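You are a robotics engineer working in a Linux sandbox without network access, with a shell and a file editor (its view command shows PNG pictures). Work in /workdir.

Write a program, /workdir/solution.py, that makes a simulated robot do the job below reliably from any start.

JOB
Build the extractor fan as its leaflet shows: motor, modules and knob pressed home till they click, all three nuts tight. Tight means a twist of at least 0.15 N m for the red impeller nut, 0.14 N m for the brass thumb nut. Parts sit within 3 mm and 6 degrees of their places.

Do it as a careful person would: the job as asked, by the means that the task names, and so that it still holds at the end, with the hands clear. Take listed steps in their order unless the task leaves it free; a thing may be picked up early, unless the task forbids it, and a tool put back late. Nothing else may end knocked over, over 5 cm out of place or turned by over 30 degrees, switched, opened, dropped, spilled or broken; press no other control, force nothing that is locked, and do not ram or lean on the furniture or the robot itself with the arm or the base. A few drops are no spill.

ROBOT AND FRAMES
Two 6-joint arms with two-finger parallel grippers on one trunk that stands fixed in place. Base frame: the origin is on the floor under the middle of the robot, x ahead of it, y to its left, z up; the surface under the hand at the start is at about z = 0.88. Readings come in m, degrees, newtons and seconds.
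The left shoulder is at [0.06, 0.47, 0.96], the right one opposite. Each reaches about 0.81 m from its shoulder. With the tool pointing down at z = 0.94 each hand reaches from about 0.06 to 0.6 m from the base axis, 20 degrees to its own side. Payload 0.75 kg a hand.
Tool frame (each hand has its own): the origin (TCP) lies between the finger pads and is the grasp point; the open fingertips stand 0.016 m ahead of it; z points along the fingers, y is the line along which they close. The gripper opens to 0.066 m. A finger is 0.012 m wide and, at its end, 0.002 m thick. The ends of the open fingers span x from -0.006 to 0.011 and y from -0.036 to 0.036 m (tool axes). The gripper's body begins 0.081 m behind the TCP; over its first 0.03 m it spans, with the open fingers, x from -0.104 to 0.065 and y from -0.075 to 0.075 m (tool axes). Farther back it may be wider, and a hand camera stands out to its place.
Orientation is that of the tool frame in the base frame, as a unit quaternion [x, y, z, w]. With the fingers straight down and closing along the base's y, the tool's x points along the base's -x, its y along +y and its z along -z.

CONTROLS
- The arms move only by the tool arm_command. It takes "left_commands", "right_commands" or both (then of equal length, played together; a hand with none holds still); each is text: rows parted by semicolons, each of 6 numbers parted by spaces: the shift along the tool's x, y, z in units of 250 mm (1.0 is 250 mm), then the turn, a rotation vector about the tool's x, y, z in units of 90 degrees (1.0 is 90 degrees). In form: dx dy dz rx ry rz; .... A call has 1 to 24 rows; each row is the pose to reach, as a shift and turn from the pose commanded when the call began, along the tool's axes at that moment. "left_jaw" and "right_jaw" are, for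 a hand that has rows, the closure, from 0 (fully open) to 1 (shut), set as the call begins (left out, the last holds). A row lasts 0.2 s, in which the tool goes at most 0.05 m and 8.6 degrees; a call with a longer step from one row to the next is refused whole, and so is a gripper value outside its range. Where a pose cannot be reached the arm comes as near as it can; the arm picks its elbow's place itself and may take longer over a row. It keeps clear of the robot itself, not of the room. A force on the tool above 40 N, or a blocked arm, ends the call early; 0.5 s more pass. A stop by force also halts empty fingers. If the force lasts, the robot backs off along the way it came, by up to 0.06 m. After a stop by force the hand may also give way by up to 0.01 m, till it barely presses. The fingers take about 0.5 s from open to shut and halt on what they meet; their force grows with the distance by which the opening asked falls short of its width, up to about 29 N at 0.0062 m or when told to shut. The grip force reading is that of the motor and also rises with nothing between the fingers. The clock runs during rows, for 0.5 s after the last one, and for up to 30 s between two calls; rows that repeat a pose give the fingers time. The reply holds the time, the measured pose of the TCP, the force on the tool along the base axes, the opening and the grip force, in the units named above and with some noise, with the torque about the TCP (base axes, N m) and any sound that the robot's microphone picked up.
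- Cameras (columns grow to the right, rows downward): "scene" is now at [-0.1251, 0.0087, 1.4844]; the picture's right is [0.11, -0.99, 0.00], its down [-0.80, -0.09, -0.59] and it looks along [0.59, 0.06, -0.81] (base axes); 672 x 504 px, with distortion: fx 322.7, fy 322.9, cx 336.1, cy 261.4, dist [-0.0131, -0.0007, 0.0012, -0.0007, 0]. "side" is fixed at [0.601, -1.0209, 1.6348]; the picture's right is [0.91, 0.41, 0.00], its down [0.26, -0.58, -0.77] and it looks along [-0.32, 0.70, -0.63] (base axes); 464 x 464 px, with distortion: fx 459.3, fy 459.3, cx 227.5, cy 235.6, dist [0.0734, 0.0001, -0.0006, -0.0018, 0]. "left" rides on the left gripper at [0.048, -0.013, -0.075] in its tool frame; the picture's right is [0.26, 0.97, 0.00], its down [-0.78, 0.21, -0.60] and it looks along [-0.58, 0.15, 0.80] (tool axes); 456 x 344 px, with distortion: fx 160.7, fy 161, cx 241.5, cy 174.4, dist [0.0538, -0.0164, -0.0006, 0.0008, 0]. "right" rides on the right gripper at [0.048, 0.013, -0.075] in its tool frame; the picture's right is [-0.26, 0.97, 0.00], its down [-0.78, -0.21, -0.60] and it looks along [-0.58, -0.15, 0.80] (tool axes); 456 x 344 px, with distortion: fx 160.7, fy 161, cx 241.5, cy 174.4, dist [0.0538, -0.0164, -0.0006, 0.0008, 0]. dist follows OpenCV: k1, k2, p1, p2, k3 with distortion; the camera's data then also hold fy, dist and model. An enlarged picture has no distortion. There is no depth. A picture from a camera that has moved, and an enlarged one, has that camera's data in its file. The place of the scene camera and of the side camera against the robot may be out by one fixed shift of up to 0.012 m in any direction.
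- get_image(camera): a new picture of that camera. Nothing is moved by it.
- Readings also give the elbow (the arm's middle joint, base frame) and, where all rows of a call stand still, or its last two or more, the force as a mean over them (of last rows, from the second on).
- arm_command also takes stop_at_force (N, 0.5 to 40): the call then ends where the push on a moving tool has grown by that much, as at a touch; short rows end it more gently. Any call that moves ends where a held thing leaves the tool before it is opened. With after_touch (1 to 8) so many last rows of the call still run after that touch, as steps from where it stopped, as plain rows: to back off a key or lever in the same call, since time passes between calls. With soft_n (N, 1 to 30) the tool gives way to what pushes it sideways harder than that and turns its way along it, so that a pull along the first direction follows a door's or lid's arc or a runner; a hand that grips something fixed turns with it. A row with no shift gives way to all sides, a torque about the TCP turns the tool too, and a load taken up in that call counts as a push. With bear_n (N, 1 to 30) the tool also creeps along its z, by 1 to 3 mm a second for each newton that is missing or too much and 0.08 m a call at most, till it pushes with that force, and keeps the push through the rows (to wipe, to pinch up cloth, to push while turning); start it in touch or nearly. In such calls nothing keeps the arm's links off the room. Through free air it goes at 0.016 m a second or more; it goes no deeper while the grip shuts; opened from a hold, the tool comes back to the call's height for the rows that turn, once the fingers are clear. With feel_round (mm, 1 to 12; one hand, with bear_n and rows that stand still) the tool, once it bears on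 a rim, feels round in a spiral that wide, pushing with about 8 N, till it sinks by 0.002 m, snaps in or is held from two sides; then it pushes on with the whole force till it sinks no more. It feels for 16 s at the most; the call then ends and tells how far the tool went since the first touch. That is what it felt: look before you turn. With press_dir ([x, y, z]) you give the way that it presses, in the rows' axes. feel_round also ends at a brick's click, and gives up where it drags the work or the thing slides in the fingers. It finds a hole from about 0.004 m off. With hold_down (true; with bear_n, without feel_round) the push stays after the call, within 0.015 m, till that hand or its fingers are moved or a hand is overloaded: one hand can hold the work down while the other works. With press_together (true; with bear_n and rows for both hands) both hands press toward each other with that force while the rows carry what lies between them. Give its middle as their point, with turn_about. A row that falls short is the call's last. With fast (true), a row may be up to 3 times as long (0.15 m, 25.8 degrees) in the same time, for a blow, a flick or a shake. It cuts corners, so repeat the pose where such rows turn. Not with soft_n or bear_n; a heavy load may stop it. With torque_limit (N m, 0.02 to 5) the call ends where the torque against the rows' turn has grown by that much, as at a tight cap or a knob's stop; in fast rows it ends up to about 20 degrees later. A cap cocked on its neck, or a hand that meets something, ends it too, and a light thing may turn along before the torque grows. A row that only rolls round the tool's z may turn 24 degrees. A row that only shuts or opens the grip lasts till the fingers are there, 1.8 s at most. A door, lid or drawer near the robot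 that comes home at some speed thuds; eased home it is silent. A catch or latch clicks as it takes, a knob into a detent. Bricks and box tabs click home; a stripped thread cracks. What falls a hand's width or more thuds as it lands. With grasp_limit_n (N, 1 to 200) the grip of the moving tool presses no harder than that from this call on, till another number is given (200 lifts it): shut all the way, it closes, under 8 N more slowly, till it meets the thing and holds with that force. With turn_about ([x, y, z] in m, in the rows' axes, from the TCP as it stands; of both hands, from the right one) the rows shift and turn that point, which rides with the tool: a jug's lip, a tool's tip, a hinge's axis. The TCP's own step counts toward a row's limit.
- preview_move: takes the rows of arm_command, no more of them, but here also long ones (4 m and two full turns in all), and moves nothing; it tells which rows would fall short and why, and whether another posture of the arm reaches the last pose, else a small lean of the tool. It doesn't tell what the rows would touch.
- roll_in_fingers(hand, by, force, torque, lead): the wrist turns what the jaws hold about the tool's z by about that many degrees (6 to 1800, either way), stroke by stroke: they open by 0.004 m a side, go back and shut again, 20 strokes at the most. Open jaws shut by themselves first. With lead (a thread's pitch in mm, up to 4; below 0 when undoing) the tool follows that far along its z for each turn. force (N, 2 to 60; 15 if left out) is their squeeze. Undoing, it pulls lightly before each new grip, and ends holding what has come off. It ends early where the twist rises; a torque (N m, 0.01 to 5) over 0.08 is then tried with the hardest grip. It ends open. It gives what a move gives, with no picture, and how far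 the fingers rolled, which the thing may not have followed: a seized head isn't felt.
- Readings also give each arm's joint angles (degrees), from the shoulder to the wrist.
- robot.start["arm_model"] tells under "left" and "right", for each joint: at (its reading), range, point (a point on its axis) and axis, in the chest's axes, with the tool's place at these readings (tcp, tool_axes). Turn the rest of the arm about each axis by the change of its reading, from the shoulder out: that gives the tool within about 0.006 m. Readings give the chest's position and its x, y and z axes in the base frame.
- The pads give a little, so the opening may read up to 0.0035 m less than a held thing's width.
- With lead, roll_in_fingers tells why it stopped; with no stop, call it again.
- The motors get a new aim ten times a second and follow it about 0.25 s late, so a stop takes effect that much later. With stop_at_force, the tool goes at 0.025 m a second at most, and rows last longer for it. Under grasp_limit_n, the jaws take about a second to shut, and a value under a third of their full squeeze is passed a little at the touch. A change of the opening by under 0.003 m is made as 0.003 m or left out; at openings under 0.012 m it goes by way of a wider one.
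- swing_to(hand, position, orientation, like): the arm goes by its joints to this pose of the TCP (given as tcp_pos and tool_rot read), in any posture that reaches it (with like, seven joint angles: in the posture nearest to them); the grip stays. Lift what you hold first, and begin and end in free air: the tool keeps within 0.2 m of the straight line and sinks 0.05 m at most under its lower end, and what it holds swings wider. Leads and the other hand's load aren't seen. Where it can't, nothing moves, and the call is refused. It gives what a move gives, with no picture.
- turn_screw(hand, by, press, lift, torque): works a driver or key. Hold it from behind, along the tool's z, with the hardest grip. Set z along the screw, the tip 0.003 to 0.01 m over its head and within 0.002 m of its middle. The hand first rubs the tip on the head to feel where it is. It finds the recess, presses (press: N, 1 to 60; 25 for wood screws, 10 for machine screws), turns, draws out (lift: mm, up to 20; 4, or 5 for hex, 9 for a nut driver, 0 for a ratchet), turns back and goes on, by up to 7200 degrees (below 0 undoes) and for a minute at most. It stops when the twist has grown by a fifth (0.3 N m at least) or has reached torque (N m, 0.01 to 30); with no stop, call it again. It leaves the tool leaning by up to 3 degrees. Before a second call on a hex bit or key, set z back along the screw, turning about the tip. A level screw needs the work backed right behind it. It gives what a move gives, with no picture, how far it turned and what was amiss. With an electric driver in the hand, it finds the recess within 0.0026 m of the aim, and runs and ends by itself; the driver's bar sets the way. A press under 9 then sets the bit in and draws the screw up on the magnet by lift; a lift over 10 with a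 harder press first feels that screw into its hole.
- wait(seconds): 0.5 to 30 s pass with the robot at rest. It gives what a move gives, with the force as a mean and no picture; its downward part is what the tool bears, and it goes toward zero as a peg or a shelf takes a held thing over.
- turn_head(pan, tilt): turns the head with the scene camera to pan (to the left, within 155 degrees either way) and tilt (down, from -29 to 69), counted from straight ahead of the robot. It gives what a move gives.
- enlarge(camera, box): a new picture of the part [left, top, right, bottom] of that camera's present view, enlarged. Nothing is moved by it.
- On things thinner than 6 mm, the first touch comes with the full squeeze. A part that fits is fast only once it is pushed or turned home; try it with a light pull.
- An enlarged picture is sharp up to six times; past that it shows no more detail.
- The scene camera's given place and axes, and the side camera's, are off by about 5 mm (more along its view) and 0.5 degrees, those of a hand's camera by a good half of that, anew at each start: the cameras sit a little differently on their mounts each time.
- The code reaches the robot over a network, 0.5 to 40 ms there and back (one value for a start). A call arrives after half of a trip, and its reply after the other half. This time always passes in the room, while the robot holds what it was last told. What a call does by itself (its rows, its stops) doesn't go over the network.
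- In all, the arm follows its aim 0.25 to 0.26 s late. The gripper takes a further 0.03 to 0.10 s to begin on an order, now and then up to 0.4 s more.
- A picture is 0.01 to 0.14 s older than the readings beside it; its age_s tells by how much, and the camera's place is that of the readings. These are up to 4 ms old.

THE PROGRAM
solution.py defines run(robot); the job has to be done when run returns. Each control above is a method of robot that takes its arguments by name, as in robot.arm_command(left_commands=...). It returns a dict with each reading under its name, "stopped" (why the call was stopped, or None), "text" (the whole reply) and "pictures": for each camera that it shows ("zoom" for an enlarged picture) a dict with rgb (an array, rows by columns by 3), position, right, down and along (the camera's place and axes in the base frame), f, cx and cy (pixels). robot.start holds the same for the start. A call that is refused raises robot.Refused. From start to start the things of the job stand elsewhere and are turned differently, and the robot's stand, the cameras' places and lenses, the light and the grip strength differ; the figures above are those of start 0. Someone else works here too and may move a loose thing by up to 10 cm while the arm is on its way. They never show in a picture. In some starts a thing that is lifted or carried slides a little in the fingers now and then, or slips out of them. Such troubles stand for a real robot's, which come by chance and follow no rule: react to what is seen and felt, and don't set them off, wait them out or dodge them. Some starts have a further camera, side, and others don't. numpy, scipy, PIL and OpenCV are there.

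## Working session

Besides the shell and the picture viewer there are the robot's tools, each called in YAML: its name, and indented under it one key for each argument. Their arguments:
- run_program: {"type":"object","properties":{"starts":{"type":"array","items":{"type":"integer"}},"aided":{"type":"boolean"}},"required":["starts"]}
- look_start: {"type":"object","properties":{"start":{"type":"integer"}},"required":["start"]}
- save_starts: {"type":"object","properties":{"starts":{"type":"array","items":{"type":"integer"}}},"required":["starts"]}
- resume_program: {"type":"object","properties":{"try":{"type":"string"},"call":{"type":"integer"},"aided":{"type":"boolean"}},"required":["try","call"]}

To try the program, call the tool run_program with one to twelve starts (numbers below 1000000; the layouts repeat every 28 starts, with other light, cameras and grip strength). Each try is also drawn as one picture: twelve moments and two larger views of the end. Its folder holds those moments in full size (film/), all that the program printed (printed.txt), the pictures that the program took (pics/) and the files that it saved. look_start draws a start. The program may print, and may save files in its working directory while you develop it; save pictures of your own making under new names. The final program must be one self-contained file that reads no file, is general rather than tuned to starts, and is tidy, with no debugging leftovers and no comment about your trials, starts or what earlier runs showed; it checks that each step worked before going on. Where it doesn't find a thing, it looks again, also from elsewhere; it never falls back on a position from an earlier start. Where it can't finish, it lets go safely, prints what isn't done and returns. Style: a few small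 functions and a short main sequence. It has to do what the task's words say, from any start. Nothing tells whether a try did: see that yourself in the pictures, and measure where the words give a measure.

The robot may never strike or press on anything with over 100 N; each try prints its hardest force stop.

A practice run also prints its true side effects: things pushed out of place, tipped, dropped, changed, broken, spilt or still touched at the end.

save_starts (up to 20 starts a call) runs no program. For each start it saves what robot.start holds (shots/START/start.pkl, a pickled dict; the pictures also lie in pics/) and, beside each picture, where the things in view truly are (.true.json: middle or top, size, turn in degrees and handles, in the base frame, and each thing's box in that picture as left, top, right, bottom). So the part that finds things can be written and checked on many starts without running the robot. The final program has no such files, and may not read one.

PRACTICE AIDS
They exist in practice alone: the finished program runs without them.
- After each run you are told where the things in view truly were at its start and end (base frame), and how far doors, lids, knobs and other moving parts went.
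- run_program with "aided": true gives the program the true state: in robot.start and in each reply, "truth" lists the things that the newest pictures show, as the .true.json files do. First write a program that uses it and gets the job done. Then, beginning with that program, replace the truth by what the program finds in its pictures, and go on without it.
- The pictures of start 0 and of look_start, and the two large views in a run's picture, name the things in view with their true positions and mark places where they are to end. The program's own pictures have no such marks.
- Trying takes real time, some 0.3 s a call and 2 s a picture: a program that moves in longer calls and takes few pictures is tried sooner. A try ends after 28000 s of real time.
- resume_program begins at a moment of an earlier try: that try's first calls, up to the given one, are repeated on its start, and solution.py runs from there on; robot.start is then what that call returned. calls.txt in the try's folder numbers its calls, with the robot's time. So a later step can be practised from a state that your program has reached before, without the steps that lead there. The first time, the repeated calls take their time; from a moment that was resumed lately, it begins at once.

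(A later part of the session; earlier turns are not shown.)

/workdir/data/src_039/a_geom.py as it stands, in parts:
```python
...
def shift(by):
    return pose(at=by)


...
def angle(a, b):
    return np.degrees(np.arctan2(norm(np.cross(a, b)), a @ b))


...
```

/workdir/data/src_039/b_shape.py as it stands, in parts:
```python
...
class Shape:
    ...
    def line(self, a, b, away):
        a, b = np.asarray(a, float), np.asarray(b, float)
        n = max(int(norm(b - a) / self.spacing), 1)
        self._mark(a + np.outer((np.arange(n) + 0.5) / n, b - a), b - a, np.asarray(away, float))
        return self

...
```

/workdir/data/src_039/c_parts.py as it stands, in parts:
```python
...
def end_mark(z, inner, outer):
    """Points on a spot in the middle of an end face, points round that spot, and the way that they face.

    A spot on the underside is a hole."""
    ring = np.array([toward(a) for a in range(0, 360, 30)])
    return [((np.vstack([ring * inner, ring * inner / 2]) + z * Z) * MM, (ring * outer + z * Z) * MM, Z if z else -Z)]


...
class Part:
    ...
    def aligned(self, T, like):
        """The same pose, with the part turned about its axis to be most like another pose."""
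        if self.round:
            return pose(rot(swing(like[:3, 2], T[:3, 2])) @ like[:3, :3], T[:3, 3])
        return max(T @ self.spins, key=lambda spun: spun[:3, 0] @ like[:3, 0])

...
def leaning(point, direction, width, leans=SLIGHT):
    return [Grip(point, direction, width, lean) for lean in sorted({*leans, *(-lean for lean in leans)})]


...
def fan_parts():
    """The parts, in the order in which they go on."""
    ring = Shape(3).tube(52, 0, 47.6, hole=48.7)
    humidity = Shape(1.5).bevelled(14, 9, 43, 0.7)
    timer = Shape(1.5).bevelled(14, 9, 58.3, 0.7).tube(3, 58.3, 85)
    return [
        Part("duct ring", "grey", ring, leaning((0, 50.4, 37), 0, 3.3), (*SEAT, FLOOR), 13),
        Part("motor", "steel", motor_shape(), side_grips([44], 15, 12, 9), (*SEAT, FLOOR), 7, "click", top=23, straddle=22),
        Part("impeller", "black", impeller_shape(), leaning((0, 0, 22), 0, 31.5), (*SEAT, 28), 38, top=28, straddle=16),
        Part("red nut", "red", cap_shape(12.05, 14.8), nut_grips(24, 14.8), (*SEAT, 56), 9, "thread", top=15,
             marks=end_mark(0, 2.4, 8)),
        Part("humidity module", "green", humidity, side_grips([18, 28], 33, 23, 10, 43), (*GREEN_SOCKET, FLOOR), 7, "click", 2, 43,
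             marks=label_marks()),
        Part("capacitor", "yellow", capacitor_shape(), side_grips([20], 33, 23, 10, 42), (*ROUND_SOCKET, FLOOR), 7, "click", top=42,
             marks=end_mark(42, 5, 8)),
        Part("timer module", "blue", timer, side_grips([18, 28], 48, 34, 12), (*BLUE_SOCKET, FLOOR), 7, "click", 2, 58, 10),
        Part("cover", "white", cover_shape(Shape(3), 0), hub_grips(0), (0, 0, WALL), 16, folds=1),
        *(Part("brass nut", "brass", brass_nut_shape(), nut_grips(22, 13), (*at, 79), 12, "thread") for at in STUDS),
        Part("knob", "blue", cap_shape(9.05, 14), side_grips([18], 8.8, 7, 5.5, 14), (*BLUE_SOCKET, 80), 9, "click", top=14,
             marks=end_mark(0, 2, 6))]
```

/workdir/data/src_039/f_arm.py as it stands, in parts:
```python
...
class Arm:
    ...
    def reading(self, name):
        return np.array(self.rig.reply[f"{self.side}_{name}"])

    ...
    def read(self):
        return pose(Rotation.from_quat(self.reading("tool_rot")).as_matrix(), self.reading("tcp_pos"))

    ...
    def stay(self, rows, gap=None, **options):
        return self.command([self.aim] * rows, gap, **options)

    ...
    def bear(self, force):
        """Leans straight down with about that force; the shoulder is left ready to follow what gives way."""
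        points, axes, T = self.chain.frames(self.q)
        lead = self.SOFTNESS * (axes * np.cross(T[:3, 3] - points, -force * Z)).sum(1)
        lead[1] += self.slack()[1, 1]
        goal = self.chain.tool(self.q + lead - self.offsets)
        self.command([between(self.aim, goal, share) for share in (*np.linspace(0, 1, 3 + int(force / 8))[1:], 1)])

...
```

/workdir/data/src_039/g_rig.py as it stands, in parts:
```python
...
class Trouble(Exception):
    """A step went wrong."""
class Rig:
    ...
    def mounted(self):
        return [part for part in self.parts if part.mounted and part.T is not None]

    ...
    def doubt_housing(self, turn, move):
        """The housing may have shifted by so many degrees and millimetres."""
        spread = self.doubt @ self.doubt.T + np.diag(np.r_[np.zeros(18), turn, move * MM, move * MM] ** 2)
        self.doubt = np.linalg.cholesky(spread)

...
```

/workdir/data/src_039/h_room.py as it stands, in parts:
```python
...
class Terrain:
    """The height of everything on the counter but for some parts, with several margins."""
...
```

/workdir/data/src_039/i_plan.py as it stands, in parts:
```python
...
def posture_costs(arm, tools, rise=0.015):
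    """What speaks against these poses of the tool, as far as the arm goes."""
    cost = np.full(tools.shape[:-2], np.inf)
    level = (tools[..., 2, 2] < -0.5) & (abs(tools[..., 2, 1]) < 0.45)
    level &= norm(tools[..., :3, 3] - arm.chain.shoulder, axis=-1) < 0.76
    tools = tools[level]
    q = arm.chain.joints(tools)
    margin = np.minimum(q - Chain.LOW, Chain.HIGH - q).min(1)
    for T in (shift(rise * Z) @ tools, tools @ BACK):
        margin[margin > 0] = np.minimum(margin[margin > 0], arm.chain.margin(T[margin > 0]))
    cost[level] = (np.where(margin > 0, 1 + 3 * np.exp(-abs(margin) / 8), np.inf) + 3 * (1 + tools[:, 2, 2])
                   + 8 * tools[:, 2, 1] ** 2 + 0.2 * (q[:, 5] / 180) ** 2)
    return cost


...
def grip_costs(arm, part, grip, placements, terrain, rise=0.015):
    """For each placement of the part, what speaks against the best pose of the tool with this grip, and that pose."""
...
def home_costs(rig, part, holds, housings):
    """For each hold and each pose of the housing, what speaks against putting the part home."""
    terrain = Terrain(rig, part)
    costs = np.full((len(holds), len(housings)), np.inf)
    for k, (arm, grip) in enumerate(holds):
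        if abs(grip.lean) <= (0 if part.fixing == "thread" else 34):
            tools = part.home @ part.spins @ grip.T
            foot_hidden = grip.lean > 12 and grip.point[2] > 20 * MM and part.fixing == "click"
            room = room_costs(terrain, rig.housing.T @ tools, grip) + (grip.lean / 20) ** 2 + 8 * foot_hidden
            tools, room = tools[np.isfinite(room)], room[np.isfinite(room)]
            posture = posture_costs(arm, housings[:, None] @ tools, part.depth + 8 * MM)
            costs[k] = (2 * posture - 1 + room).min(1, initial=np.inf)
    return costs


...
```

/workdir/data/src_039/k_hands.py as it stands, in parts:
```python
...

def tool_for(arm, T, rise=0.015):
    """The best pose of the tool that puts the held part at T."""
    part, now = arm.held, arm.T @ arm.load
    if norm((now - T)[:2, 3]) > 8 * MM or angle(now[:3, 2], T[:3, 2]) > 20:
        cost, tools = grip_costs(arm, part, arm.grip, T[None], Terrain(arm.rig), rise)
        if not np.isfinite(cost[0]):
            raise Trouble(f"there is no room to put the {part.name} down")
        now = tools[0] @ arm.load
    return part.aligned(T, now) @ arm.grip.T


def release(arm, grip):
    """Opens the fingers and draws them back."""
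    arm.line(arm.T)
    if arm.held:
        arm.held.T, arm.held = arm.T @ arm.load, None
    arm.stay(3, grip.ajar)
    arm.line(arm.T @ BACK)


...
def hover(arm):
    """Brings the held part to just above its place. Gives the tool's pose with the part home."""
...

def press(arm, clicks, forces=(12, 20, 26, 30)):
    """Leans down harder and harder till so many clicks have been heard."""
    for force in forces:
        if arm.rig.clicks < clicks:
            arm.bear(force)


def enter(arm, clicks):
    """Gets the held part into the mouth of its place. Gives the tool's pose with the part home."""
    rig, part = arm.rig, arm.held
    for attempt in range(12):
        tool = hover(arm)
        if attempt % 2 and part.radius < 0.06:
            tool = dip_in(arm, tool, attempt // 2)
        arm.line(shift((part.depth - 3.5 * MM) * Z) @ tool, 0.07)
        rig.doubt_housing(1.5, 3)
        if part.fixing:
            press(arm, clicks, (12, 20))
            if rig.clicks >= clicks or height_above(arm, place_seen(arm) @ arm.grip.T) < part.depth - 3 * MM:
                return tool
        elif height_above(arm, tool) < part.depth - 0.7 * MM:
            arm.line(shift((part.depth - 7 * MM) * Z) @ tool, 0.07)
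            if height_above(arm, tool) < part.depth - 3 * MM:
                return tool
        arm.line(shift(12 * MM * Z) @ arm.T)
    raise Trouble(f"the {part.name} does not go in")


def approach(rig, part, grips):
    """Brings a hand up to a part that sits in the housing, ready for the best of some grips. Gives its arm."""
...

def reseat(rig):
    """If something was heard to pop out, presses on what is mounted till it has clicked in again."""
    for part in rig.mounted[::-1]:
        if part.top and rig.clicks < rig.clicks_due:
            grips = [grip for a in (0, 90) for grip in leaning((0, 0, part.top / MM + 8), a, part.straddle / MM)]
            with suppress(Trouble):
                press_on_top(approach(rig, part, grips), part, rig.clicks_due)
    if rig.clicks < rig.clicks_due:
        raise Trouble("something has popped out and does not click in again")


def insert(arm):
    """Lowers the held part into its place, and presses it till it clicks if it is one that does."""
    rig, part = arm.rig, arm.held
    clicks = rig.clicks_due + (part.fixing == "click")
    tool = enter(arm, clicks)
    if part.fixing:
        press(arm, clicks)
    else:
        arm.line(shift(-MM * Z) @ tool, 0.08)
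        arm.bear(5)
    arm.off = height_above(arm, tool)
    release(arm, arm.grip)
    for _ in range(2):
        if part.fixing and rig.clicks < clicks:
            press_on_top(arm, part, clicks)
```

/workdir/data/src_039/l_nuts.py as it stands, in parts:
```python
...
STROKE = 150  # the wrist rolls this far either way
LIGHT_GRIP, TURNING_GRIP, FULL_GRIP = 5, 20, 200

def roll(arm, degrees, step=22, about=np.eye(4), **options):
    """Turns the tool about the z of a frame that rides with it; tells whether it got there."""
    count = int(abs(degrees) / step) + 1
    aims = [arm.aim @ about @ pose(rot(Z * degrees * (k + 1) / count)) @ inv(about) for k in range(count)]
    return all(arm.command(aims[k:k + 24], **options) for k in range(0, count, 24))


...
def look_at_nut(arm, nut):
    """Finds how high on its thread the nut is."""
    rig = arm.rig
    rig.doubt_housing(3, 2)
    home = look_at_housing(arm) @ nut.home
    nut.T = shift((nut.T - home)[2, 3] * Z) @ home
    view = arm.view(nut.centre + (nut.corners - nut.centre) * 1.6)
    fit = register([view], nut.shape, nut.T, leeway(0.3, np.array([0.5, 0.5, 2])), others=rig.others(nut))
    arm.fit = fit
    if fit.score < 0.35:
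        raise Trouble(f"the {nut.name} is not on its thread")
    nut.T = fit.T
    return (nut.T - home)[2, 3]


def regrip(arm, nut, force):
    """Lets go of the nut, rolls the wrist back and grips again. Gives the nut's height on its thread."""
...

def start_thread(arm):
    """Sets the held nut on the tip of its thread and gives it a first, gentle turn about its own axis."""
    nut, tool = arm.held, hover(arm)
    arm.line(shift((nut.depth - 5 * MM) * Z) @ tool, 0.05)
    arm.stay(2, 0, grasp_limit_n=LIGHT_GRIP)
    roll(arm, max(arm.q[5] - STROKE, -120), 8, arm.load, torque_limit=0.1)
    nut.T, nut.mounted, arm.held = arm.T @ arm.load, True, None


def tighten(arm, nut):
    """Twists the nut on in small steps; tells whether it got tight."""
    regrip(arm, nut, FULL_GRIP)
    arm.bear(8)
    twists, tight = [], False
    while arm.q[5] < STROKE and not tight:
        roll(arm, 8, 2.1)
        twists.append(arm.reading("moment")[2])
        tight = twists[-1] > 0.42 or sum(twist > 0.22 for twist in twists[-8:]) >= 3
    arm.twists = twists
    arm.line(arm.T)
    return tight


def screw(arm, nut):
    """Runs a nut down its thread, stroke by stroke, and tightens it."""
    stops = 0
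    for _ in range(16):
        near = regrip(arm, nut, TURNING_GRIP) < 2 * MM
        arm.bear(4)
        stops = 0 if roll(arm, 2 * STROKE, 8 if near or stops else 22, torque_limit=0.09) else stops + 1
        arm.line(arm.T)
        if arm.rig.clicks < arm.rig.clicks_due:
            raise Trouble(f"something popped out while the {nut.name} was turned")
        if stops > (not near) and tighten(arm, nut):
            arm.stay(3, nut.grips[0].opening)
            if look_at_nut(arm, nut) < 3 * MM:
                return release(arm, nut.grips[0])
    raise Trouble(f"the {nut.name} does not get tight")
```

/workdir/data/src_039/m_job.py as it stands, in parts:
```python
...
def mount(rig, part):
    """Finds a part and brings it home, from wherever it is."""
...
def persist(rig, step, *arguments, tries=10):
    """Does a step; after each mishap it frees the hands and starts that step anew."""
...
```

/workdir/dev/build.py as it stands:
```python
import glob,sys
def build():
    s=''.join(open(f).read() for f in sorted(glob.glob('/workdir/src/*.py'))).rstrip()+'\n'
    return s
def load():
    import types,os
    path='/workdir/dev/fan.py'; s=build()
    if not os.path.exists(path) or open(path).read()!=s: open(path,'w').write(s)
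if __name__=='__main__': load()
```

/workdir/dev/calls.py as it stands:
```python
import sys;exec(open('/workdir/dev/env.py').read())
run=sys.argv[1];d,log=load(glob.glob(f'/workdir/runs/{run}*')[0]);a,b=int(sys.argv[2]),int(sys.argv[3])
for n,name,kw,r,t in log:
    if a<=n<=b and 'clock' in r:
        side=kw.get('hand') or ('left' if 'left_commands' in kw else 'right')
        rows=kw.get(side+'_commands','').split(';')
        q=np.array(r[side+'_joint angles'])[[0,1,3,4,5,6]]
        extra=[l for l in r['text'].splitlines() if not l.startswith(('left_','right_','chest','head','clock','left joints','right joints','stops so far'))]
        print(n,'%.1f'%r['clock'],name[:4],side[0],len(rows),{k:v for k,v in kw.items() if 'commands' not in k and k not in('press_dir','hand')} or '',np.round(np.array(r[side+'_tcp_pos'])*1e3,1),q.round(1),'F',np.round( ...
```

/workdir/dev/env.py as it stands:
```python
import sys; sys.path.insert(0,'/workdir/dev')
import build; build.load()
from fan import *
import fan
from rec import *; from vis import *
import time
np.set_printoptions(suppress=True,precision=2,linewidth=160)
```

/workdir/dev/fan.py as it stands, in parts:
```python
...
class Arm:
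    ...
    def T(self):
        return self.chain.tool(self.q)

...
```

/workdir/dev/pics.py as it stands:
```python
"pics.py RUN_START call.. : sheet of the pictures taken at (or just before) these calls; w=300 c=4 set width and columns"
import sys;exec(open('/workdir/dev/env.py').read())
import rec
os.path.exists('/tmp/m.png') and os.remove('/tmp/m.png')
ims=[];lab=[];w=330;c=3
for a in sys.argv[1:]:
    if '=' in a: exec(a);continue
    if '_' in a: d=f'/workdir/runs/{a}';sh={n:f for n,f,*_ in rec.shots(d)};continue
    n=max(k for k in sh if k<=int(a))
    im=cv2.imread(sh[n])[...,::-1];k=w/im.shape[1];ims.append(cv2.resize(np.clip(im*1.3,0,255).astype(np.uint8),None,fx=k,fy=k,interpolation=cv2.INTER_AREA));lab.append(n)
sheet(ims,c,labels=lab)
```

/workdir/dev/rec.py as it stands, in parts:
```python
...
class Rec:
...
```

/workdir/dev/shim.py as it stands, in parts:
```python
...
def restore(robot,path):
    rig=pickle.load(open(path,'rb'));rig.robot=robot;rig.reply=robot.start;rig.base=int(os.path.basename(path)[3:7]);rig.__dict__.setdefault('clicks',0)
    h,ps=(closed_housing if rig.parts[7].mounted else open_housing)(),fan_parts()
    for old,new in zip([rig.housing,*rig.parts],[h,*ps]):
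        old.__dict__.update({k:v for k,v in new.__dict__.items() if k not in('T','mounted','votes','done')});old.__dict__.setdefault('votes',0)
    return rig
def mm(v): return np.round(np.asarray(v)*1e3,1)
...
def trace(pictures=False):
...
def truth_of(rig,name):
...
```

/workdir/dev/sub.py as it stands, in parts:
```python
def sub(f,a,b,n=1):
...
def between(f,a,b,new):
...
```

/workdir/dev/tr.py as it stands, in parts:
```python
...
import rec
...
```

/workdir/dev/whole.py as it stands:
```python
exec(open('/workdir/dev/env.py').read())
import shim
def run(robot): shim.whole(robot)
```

```bash
cd /workdir && ls runs/039_start0/ck*; cat > solution.py <<'E'
exec(open('/workdir/dev/env.py').read())
import shim
from shim import log
def run(robot):
    robot=Rec(robot);shim.trace();rig=shim.restore(robot,sorted(glob.glob('/workdir/runs/039_start0/ck_*'))[1])
    plain=fan.press;top=fan.press_on_top;state={'top':0}
    def press(arm,clicks,forces=(8,12,16,19,21,23)):
        for f in forces if state['top'] else (3,):
            if rig.clicks<clicks: arm.bear(f);print(state['top'],f,shim.truth_of(rig,state['n']),rig.clicks,arm.reading('wrist_force').round(),shim.mm(arm.T[:3,3]))
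    def press_on_top(*a): state['top']=1;top(*a);state['top']=0
    fan.press=press;fan.press_on_top=press_on_top
    for k in (1,5):
        state['n']=rig.parts[k].name
        try: fan.persist(rig,fan.build_on,rig.parts[k],tries=1)
        except Trouble: break
E
```

```text
runs/039_start0/ck_0046.pkl
runs/039_start0/ck_0085.pkl
runs/039_start0/ck_0124.pkl
runs/039_start0/ck_0199.pkl
runs/039_start0/ck_0355.pkl
runs/039_start0/ck_0426.pkl
runs/039_start0/ck_0478.pkl
runs/039_start0/ck_0515.pkl
runs/039_start0/ck_0553.pkl
runs/039_start0/ck_0680.pkl
runs/039_start0/ck_0819.pkl
runs/039_start0/ck_0846.pkl
```

resume_program:
  try: "039_start0"
  call: 85
  aided: true

```text
start 0: the program ran to its end; ended at 232 s after 134 calls; force stops 0; side effects: none; picture: runs/043_start0/film.png
truly, at the start (base frame, m): fan housing middle [0.332, 0.02, 0.934], turned -90.0 degrees; grey duct ring middle [0.377, -0.155, 0.913], turned -90.0 degrees; black impeller middle [0.384, -0.284, 0.903], turned -90.0 degrees; fan cover middle [0.388, 0.356, 0.922], turned -144.0 degrees; fan motor middle [0.27, -0.125, 0.92], turned -90.0 degrees; red impeller nut middle [0.227, -0.271, 0.897], turned 6.0 degrees; blue timer module middle [0.387, 0.155, 0.931], turned -90.0 degrees; green humidity module middle [0.223, 0.236, 0.898], turned 152.0 degrees; yellow capacitor middle [0.425, 0.004, 0.899], turned 10.0 degrees; brass thumb nut middle [0.268, -0.197, 0.895], turned -107.0 degrees; brass thumb nut middle [0.224, -0.036, 0.895], turned 62.0 degrees; blue timer knob middle [0.303, -0.245, 0.896], turned -35.0 degrees; fan parts board middle [0.332, 0.01, 0.884], turned -90.0 degrees; tooth mug middle [0.494, 0.165, 0.928], turned 0.0 degrees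; toothbrush middle [0.471, -0.035, 0.888], turned -92.0 degrees; toothbrush middle [0.504, -0.025, 0.888], turned -88.0 degrees
truly, at the end (base frame, m): fan housing middle [0.332, 0.019, 0.934], turned -90.0 degrees; grey duct ring middle [0.331, 0.046, 0.917], turned -29.0 degrees; black impeller middle [0.384, -0.284, 0.903], turned -90.0 degrees; fan cover middle [0.388, 0.356, 0.922], turned -144.0 degrees; fan motor middle [0.332, 0.046, 0.924], turned -105.0 degrees; red impeller nut middle [0.227, -0.271, 0.897], turned 6.0 degrees; blue timer module middle [0.387, 0.155, 0.931], turned -90.0 degrees; green humidity module middle [0.223, 0.236, 0.898], turned 152.0 degrees; yellow capacitor middle [0.292, -0.095, 0.91], turned 165.0 degrees; brass thumb nut middle [0.268, -0.197, 0.895], turned -107.0 degrees; brass thumb nut middle [0.224, -0.036, 0.895], turned 62.0 degrees; blue timer knob middle [0.303, -0.245, 0.896], turned -35.0 degrees; fan parts board middle [0.332, 0.01, 0.884], turned -90.0 degrees; toothbrush middle [0.471, -0.035, 0.888], turned -92.0 degrees; toothbrush middle [0.504, -0.025, 0.888], turned -88.0 degrees; dental retainer middle [0.489, -0.2, 0.885], turned 0.0 degrees
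truly, parts that move: ultraviolet steriliser start button slides from 0 (shut) to 3 (open) mm: -0 at the start, -0 to -0 on the way, -0 at the end
0 3 motor[332  47 925] y-105 t0 0 [2. 2. 8.] [331.9  49.  921.2]
0 3 motor[332  47 925] y-105 t0 0 [ 6. 10. 13.] [332.1  49.4 921.1]
1 8 motor[332  47 925] y-105 t0 0 [ -9. -18.  10.] [334.   51.7 935.2]
1 12 motor[332  47 924] y-105 t0 1 [-1. -2. 21.] [334.   51.8 934. ]
0 3 capac[290 -38 920] y165 t0 1 [ -5. -10.   4.] [290.4 -34.9 941.7]
0 3 capac[289 -38 919] y166 t0 1 [-2. -3.  7.] [289.7 -35.1 940.8]
the housing is not where it was
```

```bash
cd /workdir && cp dev/whole.py solution.py; tail -12 runs/043_start0/log.txt | cut -c1-150; python dev/tr.py 043_start0 capac,housing 125 134; grep -B5 "TROUBLE look_at_housing" runs/039_start[68]/log.txt | cut -c17-170;grep -B7 "TROUBLE enter" runs/039_start6/log.txt | cut -c1-170; python dev/pics.py w=400 043_start0 131 039_start6 274 039_start8 261
```

```text
   settle [-0.4  0.4 -0.1] in 1
   settle [-0.6  0.   1.2] in 1
#203 215 dip_in [-0.  -0.6]
#206 221 look_in_hand 0.70 n=139 gap 18.1 [-0.3  0.2  1.3] mm [0.3 0.1 0. ] deg
   housing right 0.73 n=520 [ 0.3  0.2 -0.1] mm [-0.  -0.1  0. ] deg
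#207 221 place_seen 0.70 [-0.4 -0.5  5. ] mm [ 0.2  0.5 -0. ] deg
#207 221 height_above [-0.5  0.4  5. ]
#209 222 look_in_hand 0.69 n=139 gap 18.1 [-0.2  0.2  1.3] mm [0.3 0.1 0. ] deg
   housing right False
#210 222 TROUBLE look_at_housing the housing is not where it was 0.69
#213 226 look_in_hand 0.68 n=138 gap 18.1 [-0.3  0.2  1.4] mm [0.3 0.1 0. ] deg
#219 232 look_at r capacitor 0.73 c0.35 n=181 at [291.2 -95.4 910.1] up [-0.   -0.01  1.  ]
126 [289 -39 928] y166 t0 [332  22 939] y-90 t3 F [ 3  0 -8] [-0.25, -0.17, -0.07] g66.0
127 [291 -95 923] y165 t1 [332  19 934] y-90 t0 F [2 6 4] [-0.34, 0.28, -0.09] g18.1
129 [292 -96 915] y165 t0 [332  19 934] y-90 t0 F [2 4 5] [-0.41, 0.15, 0.0] g18.1
130 [292 -95 910] y165 t0 [332  19 934] y-90 t0 F [1 3 6] [-0.44, 0.13, 0.02] g18.1
131 [292 -95 910] y165 t0 [332  19 934] y-90 t0 F [2 7 4] [-0.29, 0.05, -0.01] g18.1
132 [292 -95 910] y165 t0 [332  19 934] y-90 t0 F [3 5 4] [-0.35, 0.09, -0.01] g27.2
133 [292 -95 910] y165 t0 [332  19 934] y-90 t0 F [-1  1 -9] [0.37, -0.17, -0.03] g27.2
log.txt-#266 282 look_in_hand 0.81 n=83 gap 23.0 [1.1 0.  0.3] mm [ 0.3 -0.5  0. ] deg
log.txt-   housing right 0.66 n=643 [-0.1  0.5 -0.4] mm [ 0.1  0.1 -0. ] deg
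log.txt-#267 282 place_seen 0.81 [-0.2  1.7 19.3] mm [-0.2 -0.1  0. ] deg
log.txt-   settle [ 0.5  0.1 -0.2] in 1
log.txt-   housing right False
log.txt:#274 293 TROUBLE look_at_housing the housing is not where it was 0.81

log.txt-#253 289 look_in_hand 0.76 n=84 gap 22.5 [ 0.6 -0.1  1.2] mm [-0.5  0.1  0. ] deg
log.txt-   housing right 0.72 n=616 [0.1 0.1 0.5] mm [-0.  -0.1  0. ] deg
log.txt-#254 289 place_seen 0.76 [ 1.1 -0.4 19.5] mm [-0.1  0.   0. ] deg
log.txt-   settle [ 0.7 -0.4  1.1] in 1
log.txt-   housing right False
log.txt:#261 303 TROUBLE look_at_housing the housing is not where it was 0.76
#116 114 plan motor: right lean 12 h 15 q [ 47.  18.  95.  -8.  76. -40.] stop False
#118 117 look_at r motor 0.70 c0.38 n=463 at [ 351.5 -205.7  920.3] up [-0.02 -0.    1.  ]
   settle [ 0.9 -0.   0.5] in 1
#120 119 look_at r motor 0.67 c0.39 n=467 at [ 351.4 -205.7  920.5] up [-0.01 -0.01  1.  ]
   settle [ 0.1  1.1 -0.7] in 1
#122 122 take_hold gap 43.2
#125 124 look_in_hand 0.64 n=436 gap 43.2 [-1.1  0.2  0.9] mm [ 0.6  0.1 -0. ] deg
#125 124 TROUBLE enter there is no room to put the motor down 0.64
```

View /tmp/m.png

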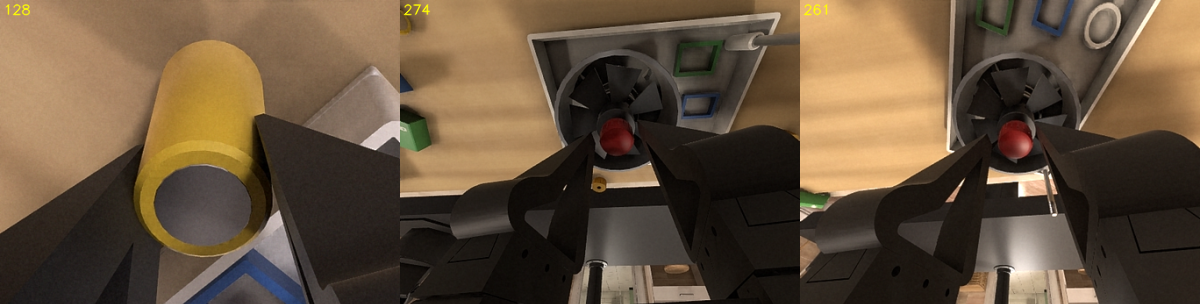

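```bash
cd /workdir && python dev/tr.py 039_start6 red,housing 268 273 | cut -c1-150; python dev/calls.py 039_start6 268 271 | cut -c1-150;python dev/tr.py 039_start8 red,housing 255 260| cut -c1-150;  python dev/calls.py 039_start8 255 258 | cut -c1-150; grep -B6 -A3 "TROUBLE regrip" runs/039_start10/log.txt | cut -c1-150; python dev/tr.py 039_start10 brass,housing 567 576| cut -c1-150
```

```text
268 [ 448 -121  967] y90 t0 [ 457 -146  934] y-69 t0 F [21 19  6] [-0.28, 0.2, -0.04] g23.0
269 [ 448 -121  961] y91 t0 [ 457 -146  934] y-69 t0 F [21 18  7] [-0.22, 0.42, -0.03] g23.1
270 [ 448 -121  961] y91 t0 [ 457 -146  934] y-69 t0 F [18 16  3] [-0.04, 0.26, 0.07] g23.6
271 [ 445 -121  961] y-28 t1 [ 445 -148  935] y-90 t1 F [-7 -7 -9] [0.15, -0.08, 0.08] g23.6
272 [ 446 -121  960] y-29 t0 [ 445 -148  934] y-90 t0 F [-6 -6 -7] [0.26, -0.19, 0.03] g33.7
273 [ 446 -121  960] y-29 t0 [ 445 -148  934] y-90 t0 F [8 6 1] [-0.19, 0.22, -0.03] g33.7
268 283.1 arm_ r 3  [ 449.  -125.1  979.8] [ 41.7  36.3  51.2  -0.4  94.1 -50.5] F [21. 19.  6.] M [-0.28  0.2  -0.04] g23.0 
269 284.8 arm_ r 6  [ 448.1 -124.8  973. ] [ 41.8  35.5  53.9  -0.5  91.6 -50.6] F [21. 18.  7.] M [-0.22  0.42 -0.03] g23.1 
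270 285.7 arm_ r 2 {'grasp_limit_n': 5, 'right_jaw': 1.0} [ 448.  -124.8  973. ] [ 41.8  35.5  53.9  -0.6  91.6 -50.6] F [18. 16.  3.] M [-0.04  0.26 
271 289.5 arm_ r 16 {'torque_limit': 0.1} [ 444.9 -124.1  974.2] [41.7 35.2 54.2  0.5 91.8 68.8] F [-7. -7. -9.] M [ 0.15 -0.08  0.08] g23.6 
255 [ 475 -151  968] y143 t0 [ 502 -155  934] y-7 t0 F [23 17  5] [-0.17, 0.37, 0.04] g22.5
256 [ 475 -150  961] y144 t0 [ 502 -154  934] y-7 t0 F [20 16  6] [-0.55, 0.37, 0.01] g22.5
257 [ 475 -150  961] y144 t0 [ 502 -154  934] y-7 t0 F [21 16  5] [-0.38, 0.26, 0.02] g23.0
258 [ 474 -151  963] y24 t0 [ 498 -162  937] y-25 t0 F [ 0  0 -4] [-0.12, 0.23, 0.04] g23.0
259 [ 474 -151  960] y24 t0 [ 498 -162  934] y-25 t0 F [ 0 -1 -3] [-0.01, 0.16, 0.01] g34.0
260 [ 474 -151  960] y24 t0 [ 498 -162  934] y-25 t0 F [-2 -1 -4] [0.1, -0.23, 0.0] g34.0
255 290.6 arm_ r 2  [ 476.7 -151.1  978.6] [38.4 36.  51.9 -2.5 92.  28.7] F [23. 17.  5.] M [-0.17  0.37  0.04] g22.5 
256 293.0 arm_ r 9  [ 475.6 -149.8  970.5] [38.4 35.8 53.8 -2.2 90.2 28.5] F [20. 16.  6.] M [-0.55  0.37  0.01] g22.5 
257 293.9 arm_ r 2 {'grasp_limit_n': 5, 'right_jaw': 1.0} [ 475.6 -149.8  970.5] [38.4 35.6 54.3 -2.2 89.7 28.5] F [21. 16.  5.] M [-0.38  0.26  0.02]
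258 297.7 arm_ r 16 {'torque_limit': 0.1} [ 475.  -150.   973.4] [ 38.8  35.5  53.9  -3.   90.2 148.5] F [-0. -0. -4.] M [-0.12  0.23  0.04] g23.0 
   settle [ 1.1 -1.1 -3.8] in 1
#564 692 look_in_hand 0.77 n=93 gap 21.0 [ 0.9  0.4 -0.5] mm [ 1.6 -0.7  0. ] deg
   housing right 0.67 n=577 [ 0.1 -0.   1. ] mm [0.1 0.  0. ] deg
#565 692 place_seen 0.77 [ 0.8  1.1 20.2] mm [-0.3 -0.4  0. ] deg
   settle [ 0.2  0.3 -3.4] in 1
   housing right 0.65 n=776 [ 0.3 -0.3  0.6] mm [-0.  -0.   0.3] deg
#576 706 TROUBLE regrip the brass nut is not on its thread 0.21
PRINT the brass nut is not on its thread; trying again
   housing None 0.57 n=1116 [ 0.2  0.8 -0.5] mm [ 0.   0.  -0.5] deg
#584 718 look_from_above right at [378 -51 998] q [41.  6. 88. 26. 61. 40.]
567 [381 -56 984] y178 t1 [ 291 -182  895] y11 t0 [331  20 934] y-90 t0 F [13 19  4] [-0.29, 0.06, -0.04] g21.0
568 [381 -56 984] y178 t1 [ 291 -182  895] y11 t0 [331  20 934] y-90 t0 F [11 15  3] [-0.07, -0.03, 0.0] g21.6
569 [379 -57 997] y59 t1 [ 291 -182  895] y11 t0 [331  20 934] y-90 t0 F [-16 -23 -11] [0.26, -0.32, 0.05] g21.6
570 [381 -55 980] y62 t0 [ 291 -182  895] y11 t0 [331  20 934] y-90 t0 F [-5 -5 -1] [-0.1, -0.08, 0.0] g32.5
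571 [381 -55 980] y62 t0 [ 291 -182  895] y11 t0 [331  20 934] y-90 t0 F [-18 -24 -10] [0.23, -0.31, -0.01] g32.5
572 [381 -55 980] y62 t0 [ 291 -182  895] y11 t0 [331  20 934] y-90 t0 F [ 3  6 -4] [0.26, -0.35, -0.02] g32.5
573 [381 -55 980] y62 t0 [ 291 -182  895] y11 t0 [331  20 934] y-90 t0 F [ 2  6 -4] [0.22, -0.34, 0.02] g32.5
574 [381 -55 980] y62 t0 [ 291 -182  895] y11 t0 [331  20 934] y-90 t0 F [ 4  6 -2] [-0.11, 0.11, -0.05] g32.5
```

```bash
cd /workdir && python - <<'E'
import sys;sys.path.insert(0,'dev')
from sub import *
sub('src/i_plan.py','''+ 8 * tools[:, 2, 1] ** 2 + 0.2 * (q[:, 5] / 180) ** 2)''','''+ 8 * tools[:, 2, 1] ** 2 + 0.2 * (q[:, 5] / 180) ** 2 + (np.maximum(62 - q[:, 2], 0) / 12) ** 2)''')
sub('src/i_plan.py','''            costs[k] = (2 * posture - 1 + room).min(1, initial=np.inf)''','''            costs[k] = (1 + (4 if part.fixing == "thread" else 2) * (posture - 1) + room).min(1, initial=np.inf)''')
sub('src/c_parts.py','38, top=28, straddle=16)','38)')
sub('src/l_nuts.py','LIGHT_GRIP, TURNING_GRIP, FULL_GRIP = 5, 20, 200','LIGHT_GRIP, TURNING_GRIP, FULL_GRIP = 9, 20, 200\nTHREAD = 7 * MM')
between('src/l_nuts.py','def start_thread','def tighten','''def start_thread(arm):
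    """Sets the held nut on the tip of its thread and gives it a first, gentle turn about its own axis."""
    nut, tool = arm.held, hover(arm)
    arm.line(shift((THREAD - 2 * MM) * Z) @ tool, 0.05)
    arm.stay(2, 0, grasp_limit_n=LIGHT_GRIP)
    for _ in range(2):
        arm.bear(2)
    roll(arm, max(arm.q[5] - STROKE, -120), 8, arm.load, torque_limit=0.1)
    nut.T, nut.mounted, arm.held = shift(THREAD * Z) @ tool @ arm.load, True, None


def press_by_nut(arm):
    """Lifts the loose motor a little by the nut in the fingers, and presses it home anew."""
    tool = arm.T
    arm.stay(2, 0, grasp_limit_n=FULL_GRIP)
    arm.line(shift(4 * MM * Z) @ tool, 0.1)
    arm.line(tool, 0.1)
    press(arm, arm.rig.clicks_due)
    arm.line(arm.T)


''')
between('src/l_nuts.py','def screw','','''def screw(arm, nut):
    """Runs a nut down its thread, stroke by stroke, and tightens it."""
    rig, stops = arm.rig, 0
    for _ in range(18):
        near = regrip(arm, nut, TURNING_GRIP) < 2 * MM
        if nut.name == "red nut" and rig.clicks < rig.clicks_due:
            press_by_nut(arm)
            continue
        arm.bear(4)
        stops = 0 if roll(arm, 2 * STROKE, 8 if near or stops else 22, torque_limit=0.09) else stops + 1
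        arm.line(arm.T)
        if stops > (not near) and tighten(arm, nut):
            arm.stay(3, nut.grips[0].opening)
            if look_at_nut(arm, nut) < 3 * MM:
                return release(arm, nut.grips[0])
    raise Trouble(f"the {nut.name} does not get tight")


def reseat(rig):
    """If something was heard to pop out, presses on what is mounted till it has clicked in again."""
    for part in rig.mounted[::-1]:
        with suppress(Trouble):
            if rig.clicks < rig.clicks_due and part.name == "red nut":
                screw(approach(rig, part, part.grips[:1]), part)
            elif rig.clicks < rig.clicks_due and part.fixing == "click":
                grips = [grip for a in (0, 90) for grip in leaning((0, 0, part.top / MM + 8), a, part.straddle / MM)]
                press_on_top(approach(rig, part, grips), part, rig.clicks_due)
    if rig.clicks < rig.clicks_due:
        raise Trouble("something has popped out and does not click in again")


''')
between('src/k_hands.py','def reseat','def insert','')
sub('src/c_parts.py','''9, "thread", top=15,
             marks=end_mark(0, 2.4, 8))''','''9, "thread", marks=end_mark(0, 2.4, 8))''')
sub('src/m_job.py','''        reseat(rig)
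        mount(rig, part)''','''        if part.name != "red nut":
            reseat(rig)
        mount(rig, part)''')
sub('src/k_hands.py','forces=(12, 20, 26, 30)','forces=(11, 16, 20, 23, 26, 30)')
sub('src/k_hands.py','press(arm, clicks, (12, 20))','press(arm, clicks, (11, 16, 20))')
between('src/k_hands.py','def tool_for','def release','''def tool_for(arm, T, rise=0.015):
    """The best pose of the tool that puts the held part at T."""
    part, now = arm.held, arm.T @ arm.load
    if norm((now - T)[:2, 3]) < 8 * MM and angle(now[:3, 2], T[:3, 2]) < 20:
        return part.aligned(T, now) @ arm.grip.T
    terrain = Terrain(arm.rig)
    for allowance in (0, 2 * MM, 5 * MM):
        cost, tools = grip_costs(arm, part, arm.grip, shift(allowance * Z) @ T[None], terrain, rise - allowance)
        if np.isfinite(cost[0]):
            return part.aligned(T, tools[0] @ arm.load) @ arm.grip.T
    raise Trouble(f"there is no room to put the {part.name} down")


''')
sub('src/l_nuts.py','rig.doubt_housing(3, 2)','rig.doubt_housing(4, 2)')
E
bash dev/two.sh dev/simplan.py "28 30 32 34 37 39" "29 31 33 36 38 40 41" 2>&1 | cut -c1-420
```

```text
28 21s max 5 duct:r-12 0.58 | moto:r-12 0.58 | impe:r-24 0.58 | red :[r-24 [  0 -80] 0]r0 0.51 | humi_:l-78 r54 r0 0.48 | capa_:r46 r0 0.42 | time:l-12 r-12 0.44 | cove:l-24 0.60 | bras:r0 0.46 | bras:l0 0.51 | knob:r0 0.44
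30 22s max 3 duct:r24 0.62 | moto_:l54 l0 0.54 | impe:r-24 0.62 | red :r0 l-24 l0 0.54 | humi_:r54 l-24 0.57 | capa_:l-78 l40 r-24 0.62 | time:l-24 0.61 | cove:l-12 0.56 | bras:[l-12 [ 0 80] 40]r12 l-24 l0 0.48 | bras:[l-12 [   0 -120] -20]r0 0.51 | knob:r-34 0.64
32 23s max 7 duct:r0 0.55 | moto:r0 0.55 | impe:r-12 0.55 | red :[r-24 [  45 -140] 0]r24 r0 0.49 | humi_:{cover}FAIL  home first 11.4 kin 8 d [0.63, 0.78] | capa_:l-40 r-12 0.56 | time:l-40 r-24 0.57 | cove:l-24 r-12 0.52 | bras:[r-12 [-45 -40] 60]r0 0.49 | bras:r0 0.45 | knob:r24 0.51
34 34s max 9 duct:r12 0.60 | moto_:[r-24 [  30 -120] 20]r-34 r0 0.52 | impe:r-12 0.52 | red :r0 0.52 | humi_:l-90 l-40 r0 0.54 | capa_:{timer}l90 r40 r0 0.46 | time:l-12 r-12 0.50 | cove:l0 r12 0.51 | bras:[r-12 [-30 -20] -20]r0 0.48 | bras:r0 0.49 | knob:r12 0.44
37 30s max 10 duct:r0 0.56 | moto_:r-54 r-12 0.56 | impe:r12 0.56 | red :[r-24 [  0 -80] 0]r0 0.50 | humi_:r34 r-12 0.49 | capa_:l90 l-40 r0 0.41 | time:l-24 r-12 0.45 | cove:l-12 r-12 0.48 | bras:r0 0.48 | bras:r0 0.50 | knob:r0 0.45
39 35s max 7 duct:r24 0.63 | moto_:[r-24 [  0 -80] 0]r34 r-12 0.57 | impe:r-24 0.57 | red :[r-24 [  0 -60] 40]r0 0.52 | humi_:[r-12 [-15  40] -60]l54 r0 0.51 | capa_:l-90 l-40 r0 0.46 | time:l-24 r-12 0.48 | cove:l-12 r34 0.53 | bras:r0 0.50 | bras:[r-12 [ -15 -100] 0]r0 0.50 | knob_:r34 0.41
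29 31s max 11 duct:r0 0.42 | moto_:r34 r0 0.42 | impe:r0 0.42 | red :r24 r0 0.42 | humi_:r54 r-12 0.40 | capa_:r90 r40 r0 0.33 | time:r0 0.35 | cove:l0 r0 0.40 | bras:r0 0.39 | bras:r24 r0 0.43 | knob:r0 0.35
31 34s max 10 duct:r0 0.57 | moto_:r90 r-34 r-12 0.57 | impe:r-12 0.57 | red :[r0 [-45 -60] 0]r24 r0 0.49 | humi_:{timer}l70 l40 r-12 0.46 | capa_:l-54 r-12 0.40 | time:l0 r12 0.42 | cove:l24 0.62 | bras:r0 0.45 | bras:r0 0.51 | knob:r0 0.42
33 15s max 4 duct:r-12 0.58 | moto_:r-54 l0 0.50 | impe:r-24 0.58 | red :l-24 l0 0.50 | humi_:l54 l-24 0.59 | capa_:r34 r0 0.49 | time:l-24 0.58 | cove:l0 0.53 | bras:[l-12 [-15 -40] 0]r0 0.48 | bras:[r-12 [-15 -80] 0]r0 0.48 | knob:r12 0.39
36 33s max 8 duct:r12 0.60 | moto_:r-110 r34 r12 0.60 | impe:r-24 0.60 | red :[r-24 [  15 -180] -20]r0 0.50 | humi_:l78 l-40 r-24 0.58 | capa_:{cover}l-134 r54 r-12 0.54 | time:l-24 r-24 0.57 | cove:l-12 r-12 0.52 | bras:[r-12 [-45 -20] -60][r-12 [ 0 80] -40]r0 0.49 | bras:[r-12 [  0 -20] 40]r0 0.49 | knob:r-12 0.49
38 20s max 4 duct:r-12 0.58 | moto_:r-54 l0 0.50 | impe:r-24 0.58 | red :[r0 [  0 -80] 0]r0 0.51 | humi_:l54 r-12 0.48 | capa_:l90 l-40 r0 0.42 | time:l0 r-12 0.44 | cove:l-24 0.60 | bras:r0 0.46 | bras:[r-12 [ 0 60] 60]r0 0.50 | knob:r-24 0.54
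40 24s max 5 duct:r-12 0.58 | moto_:r54 l0 0.50 | impe:r-24 0.58 | red :[r0 [  15 -100] 0]r0 0.51 | humi_:l90 r46 r-12 0.47 | capa_:l34 r0 0.41 | time:l0 r0 0.44 | cove:l-24 0.62 | bras:r0 0.46 | bras:r0 0.52 | knob:r0 0.44
41 17s max 4 duct:r-12 0.58 | moto_:r40 r-12 0.58 | impe:r-24 0.58 | red :[r0 [  15 -100] 0]r0 0.51 | humi_:r46 r-12 0.47 | capa_:l-54 r0 0.41 | time:[r0 [-45 120] 20]l-12 0.55 | cove:l0 0.49 | bras:[l-12 [-15 -40] -20]r0 0.48 | bras:[r-12 [   0 -100] 0]r0 0.48 | knob:r12 0.38
```

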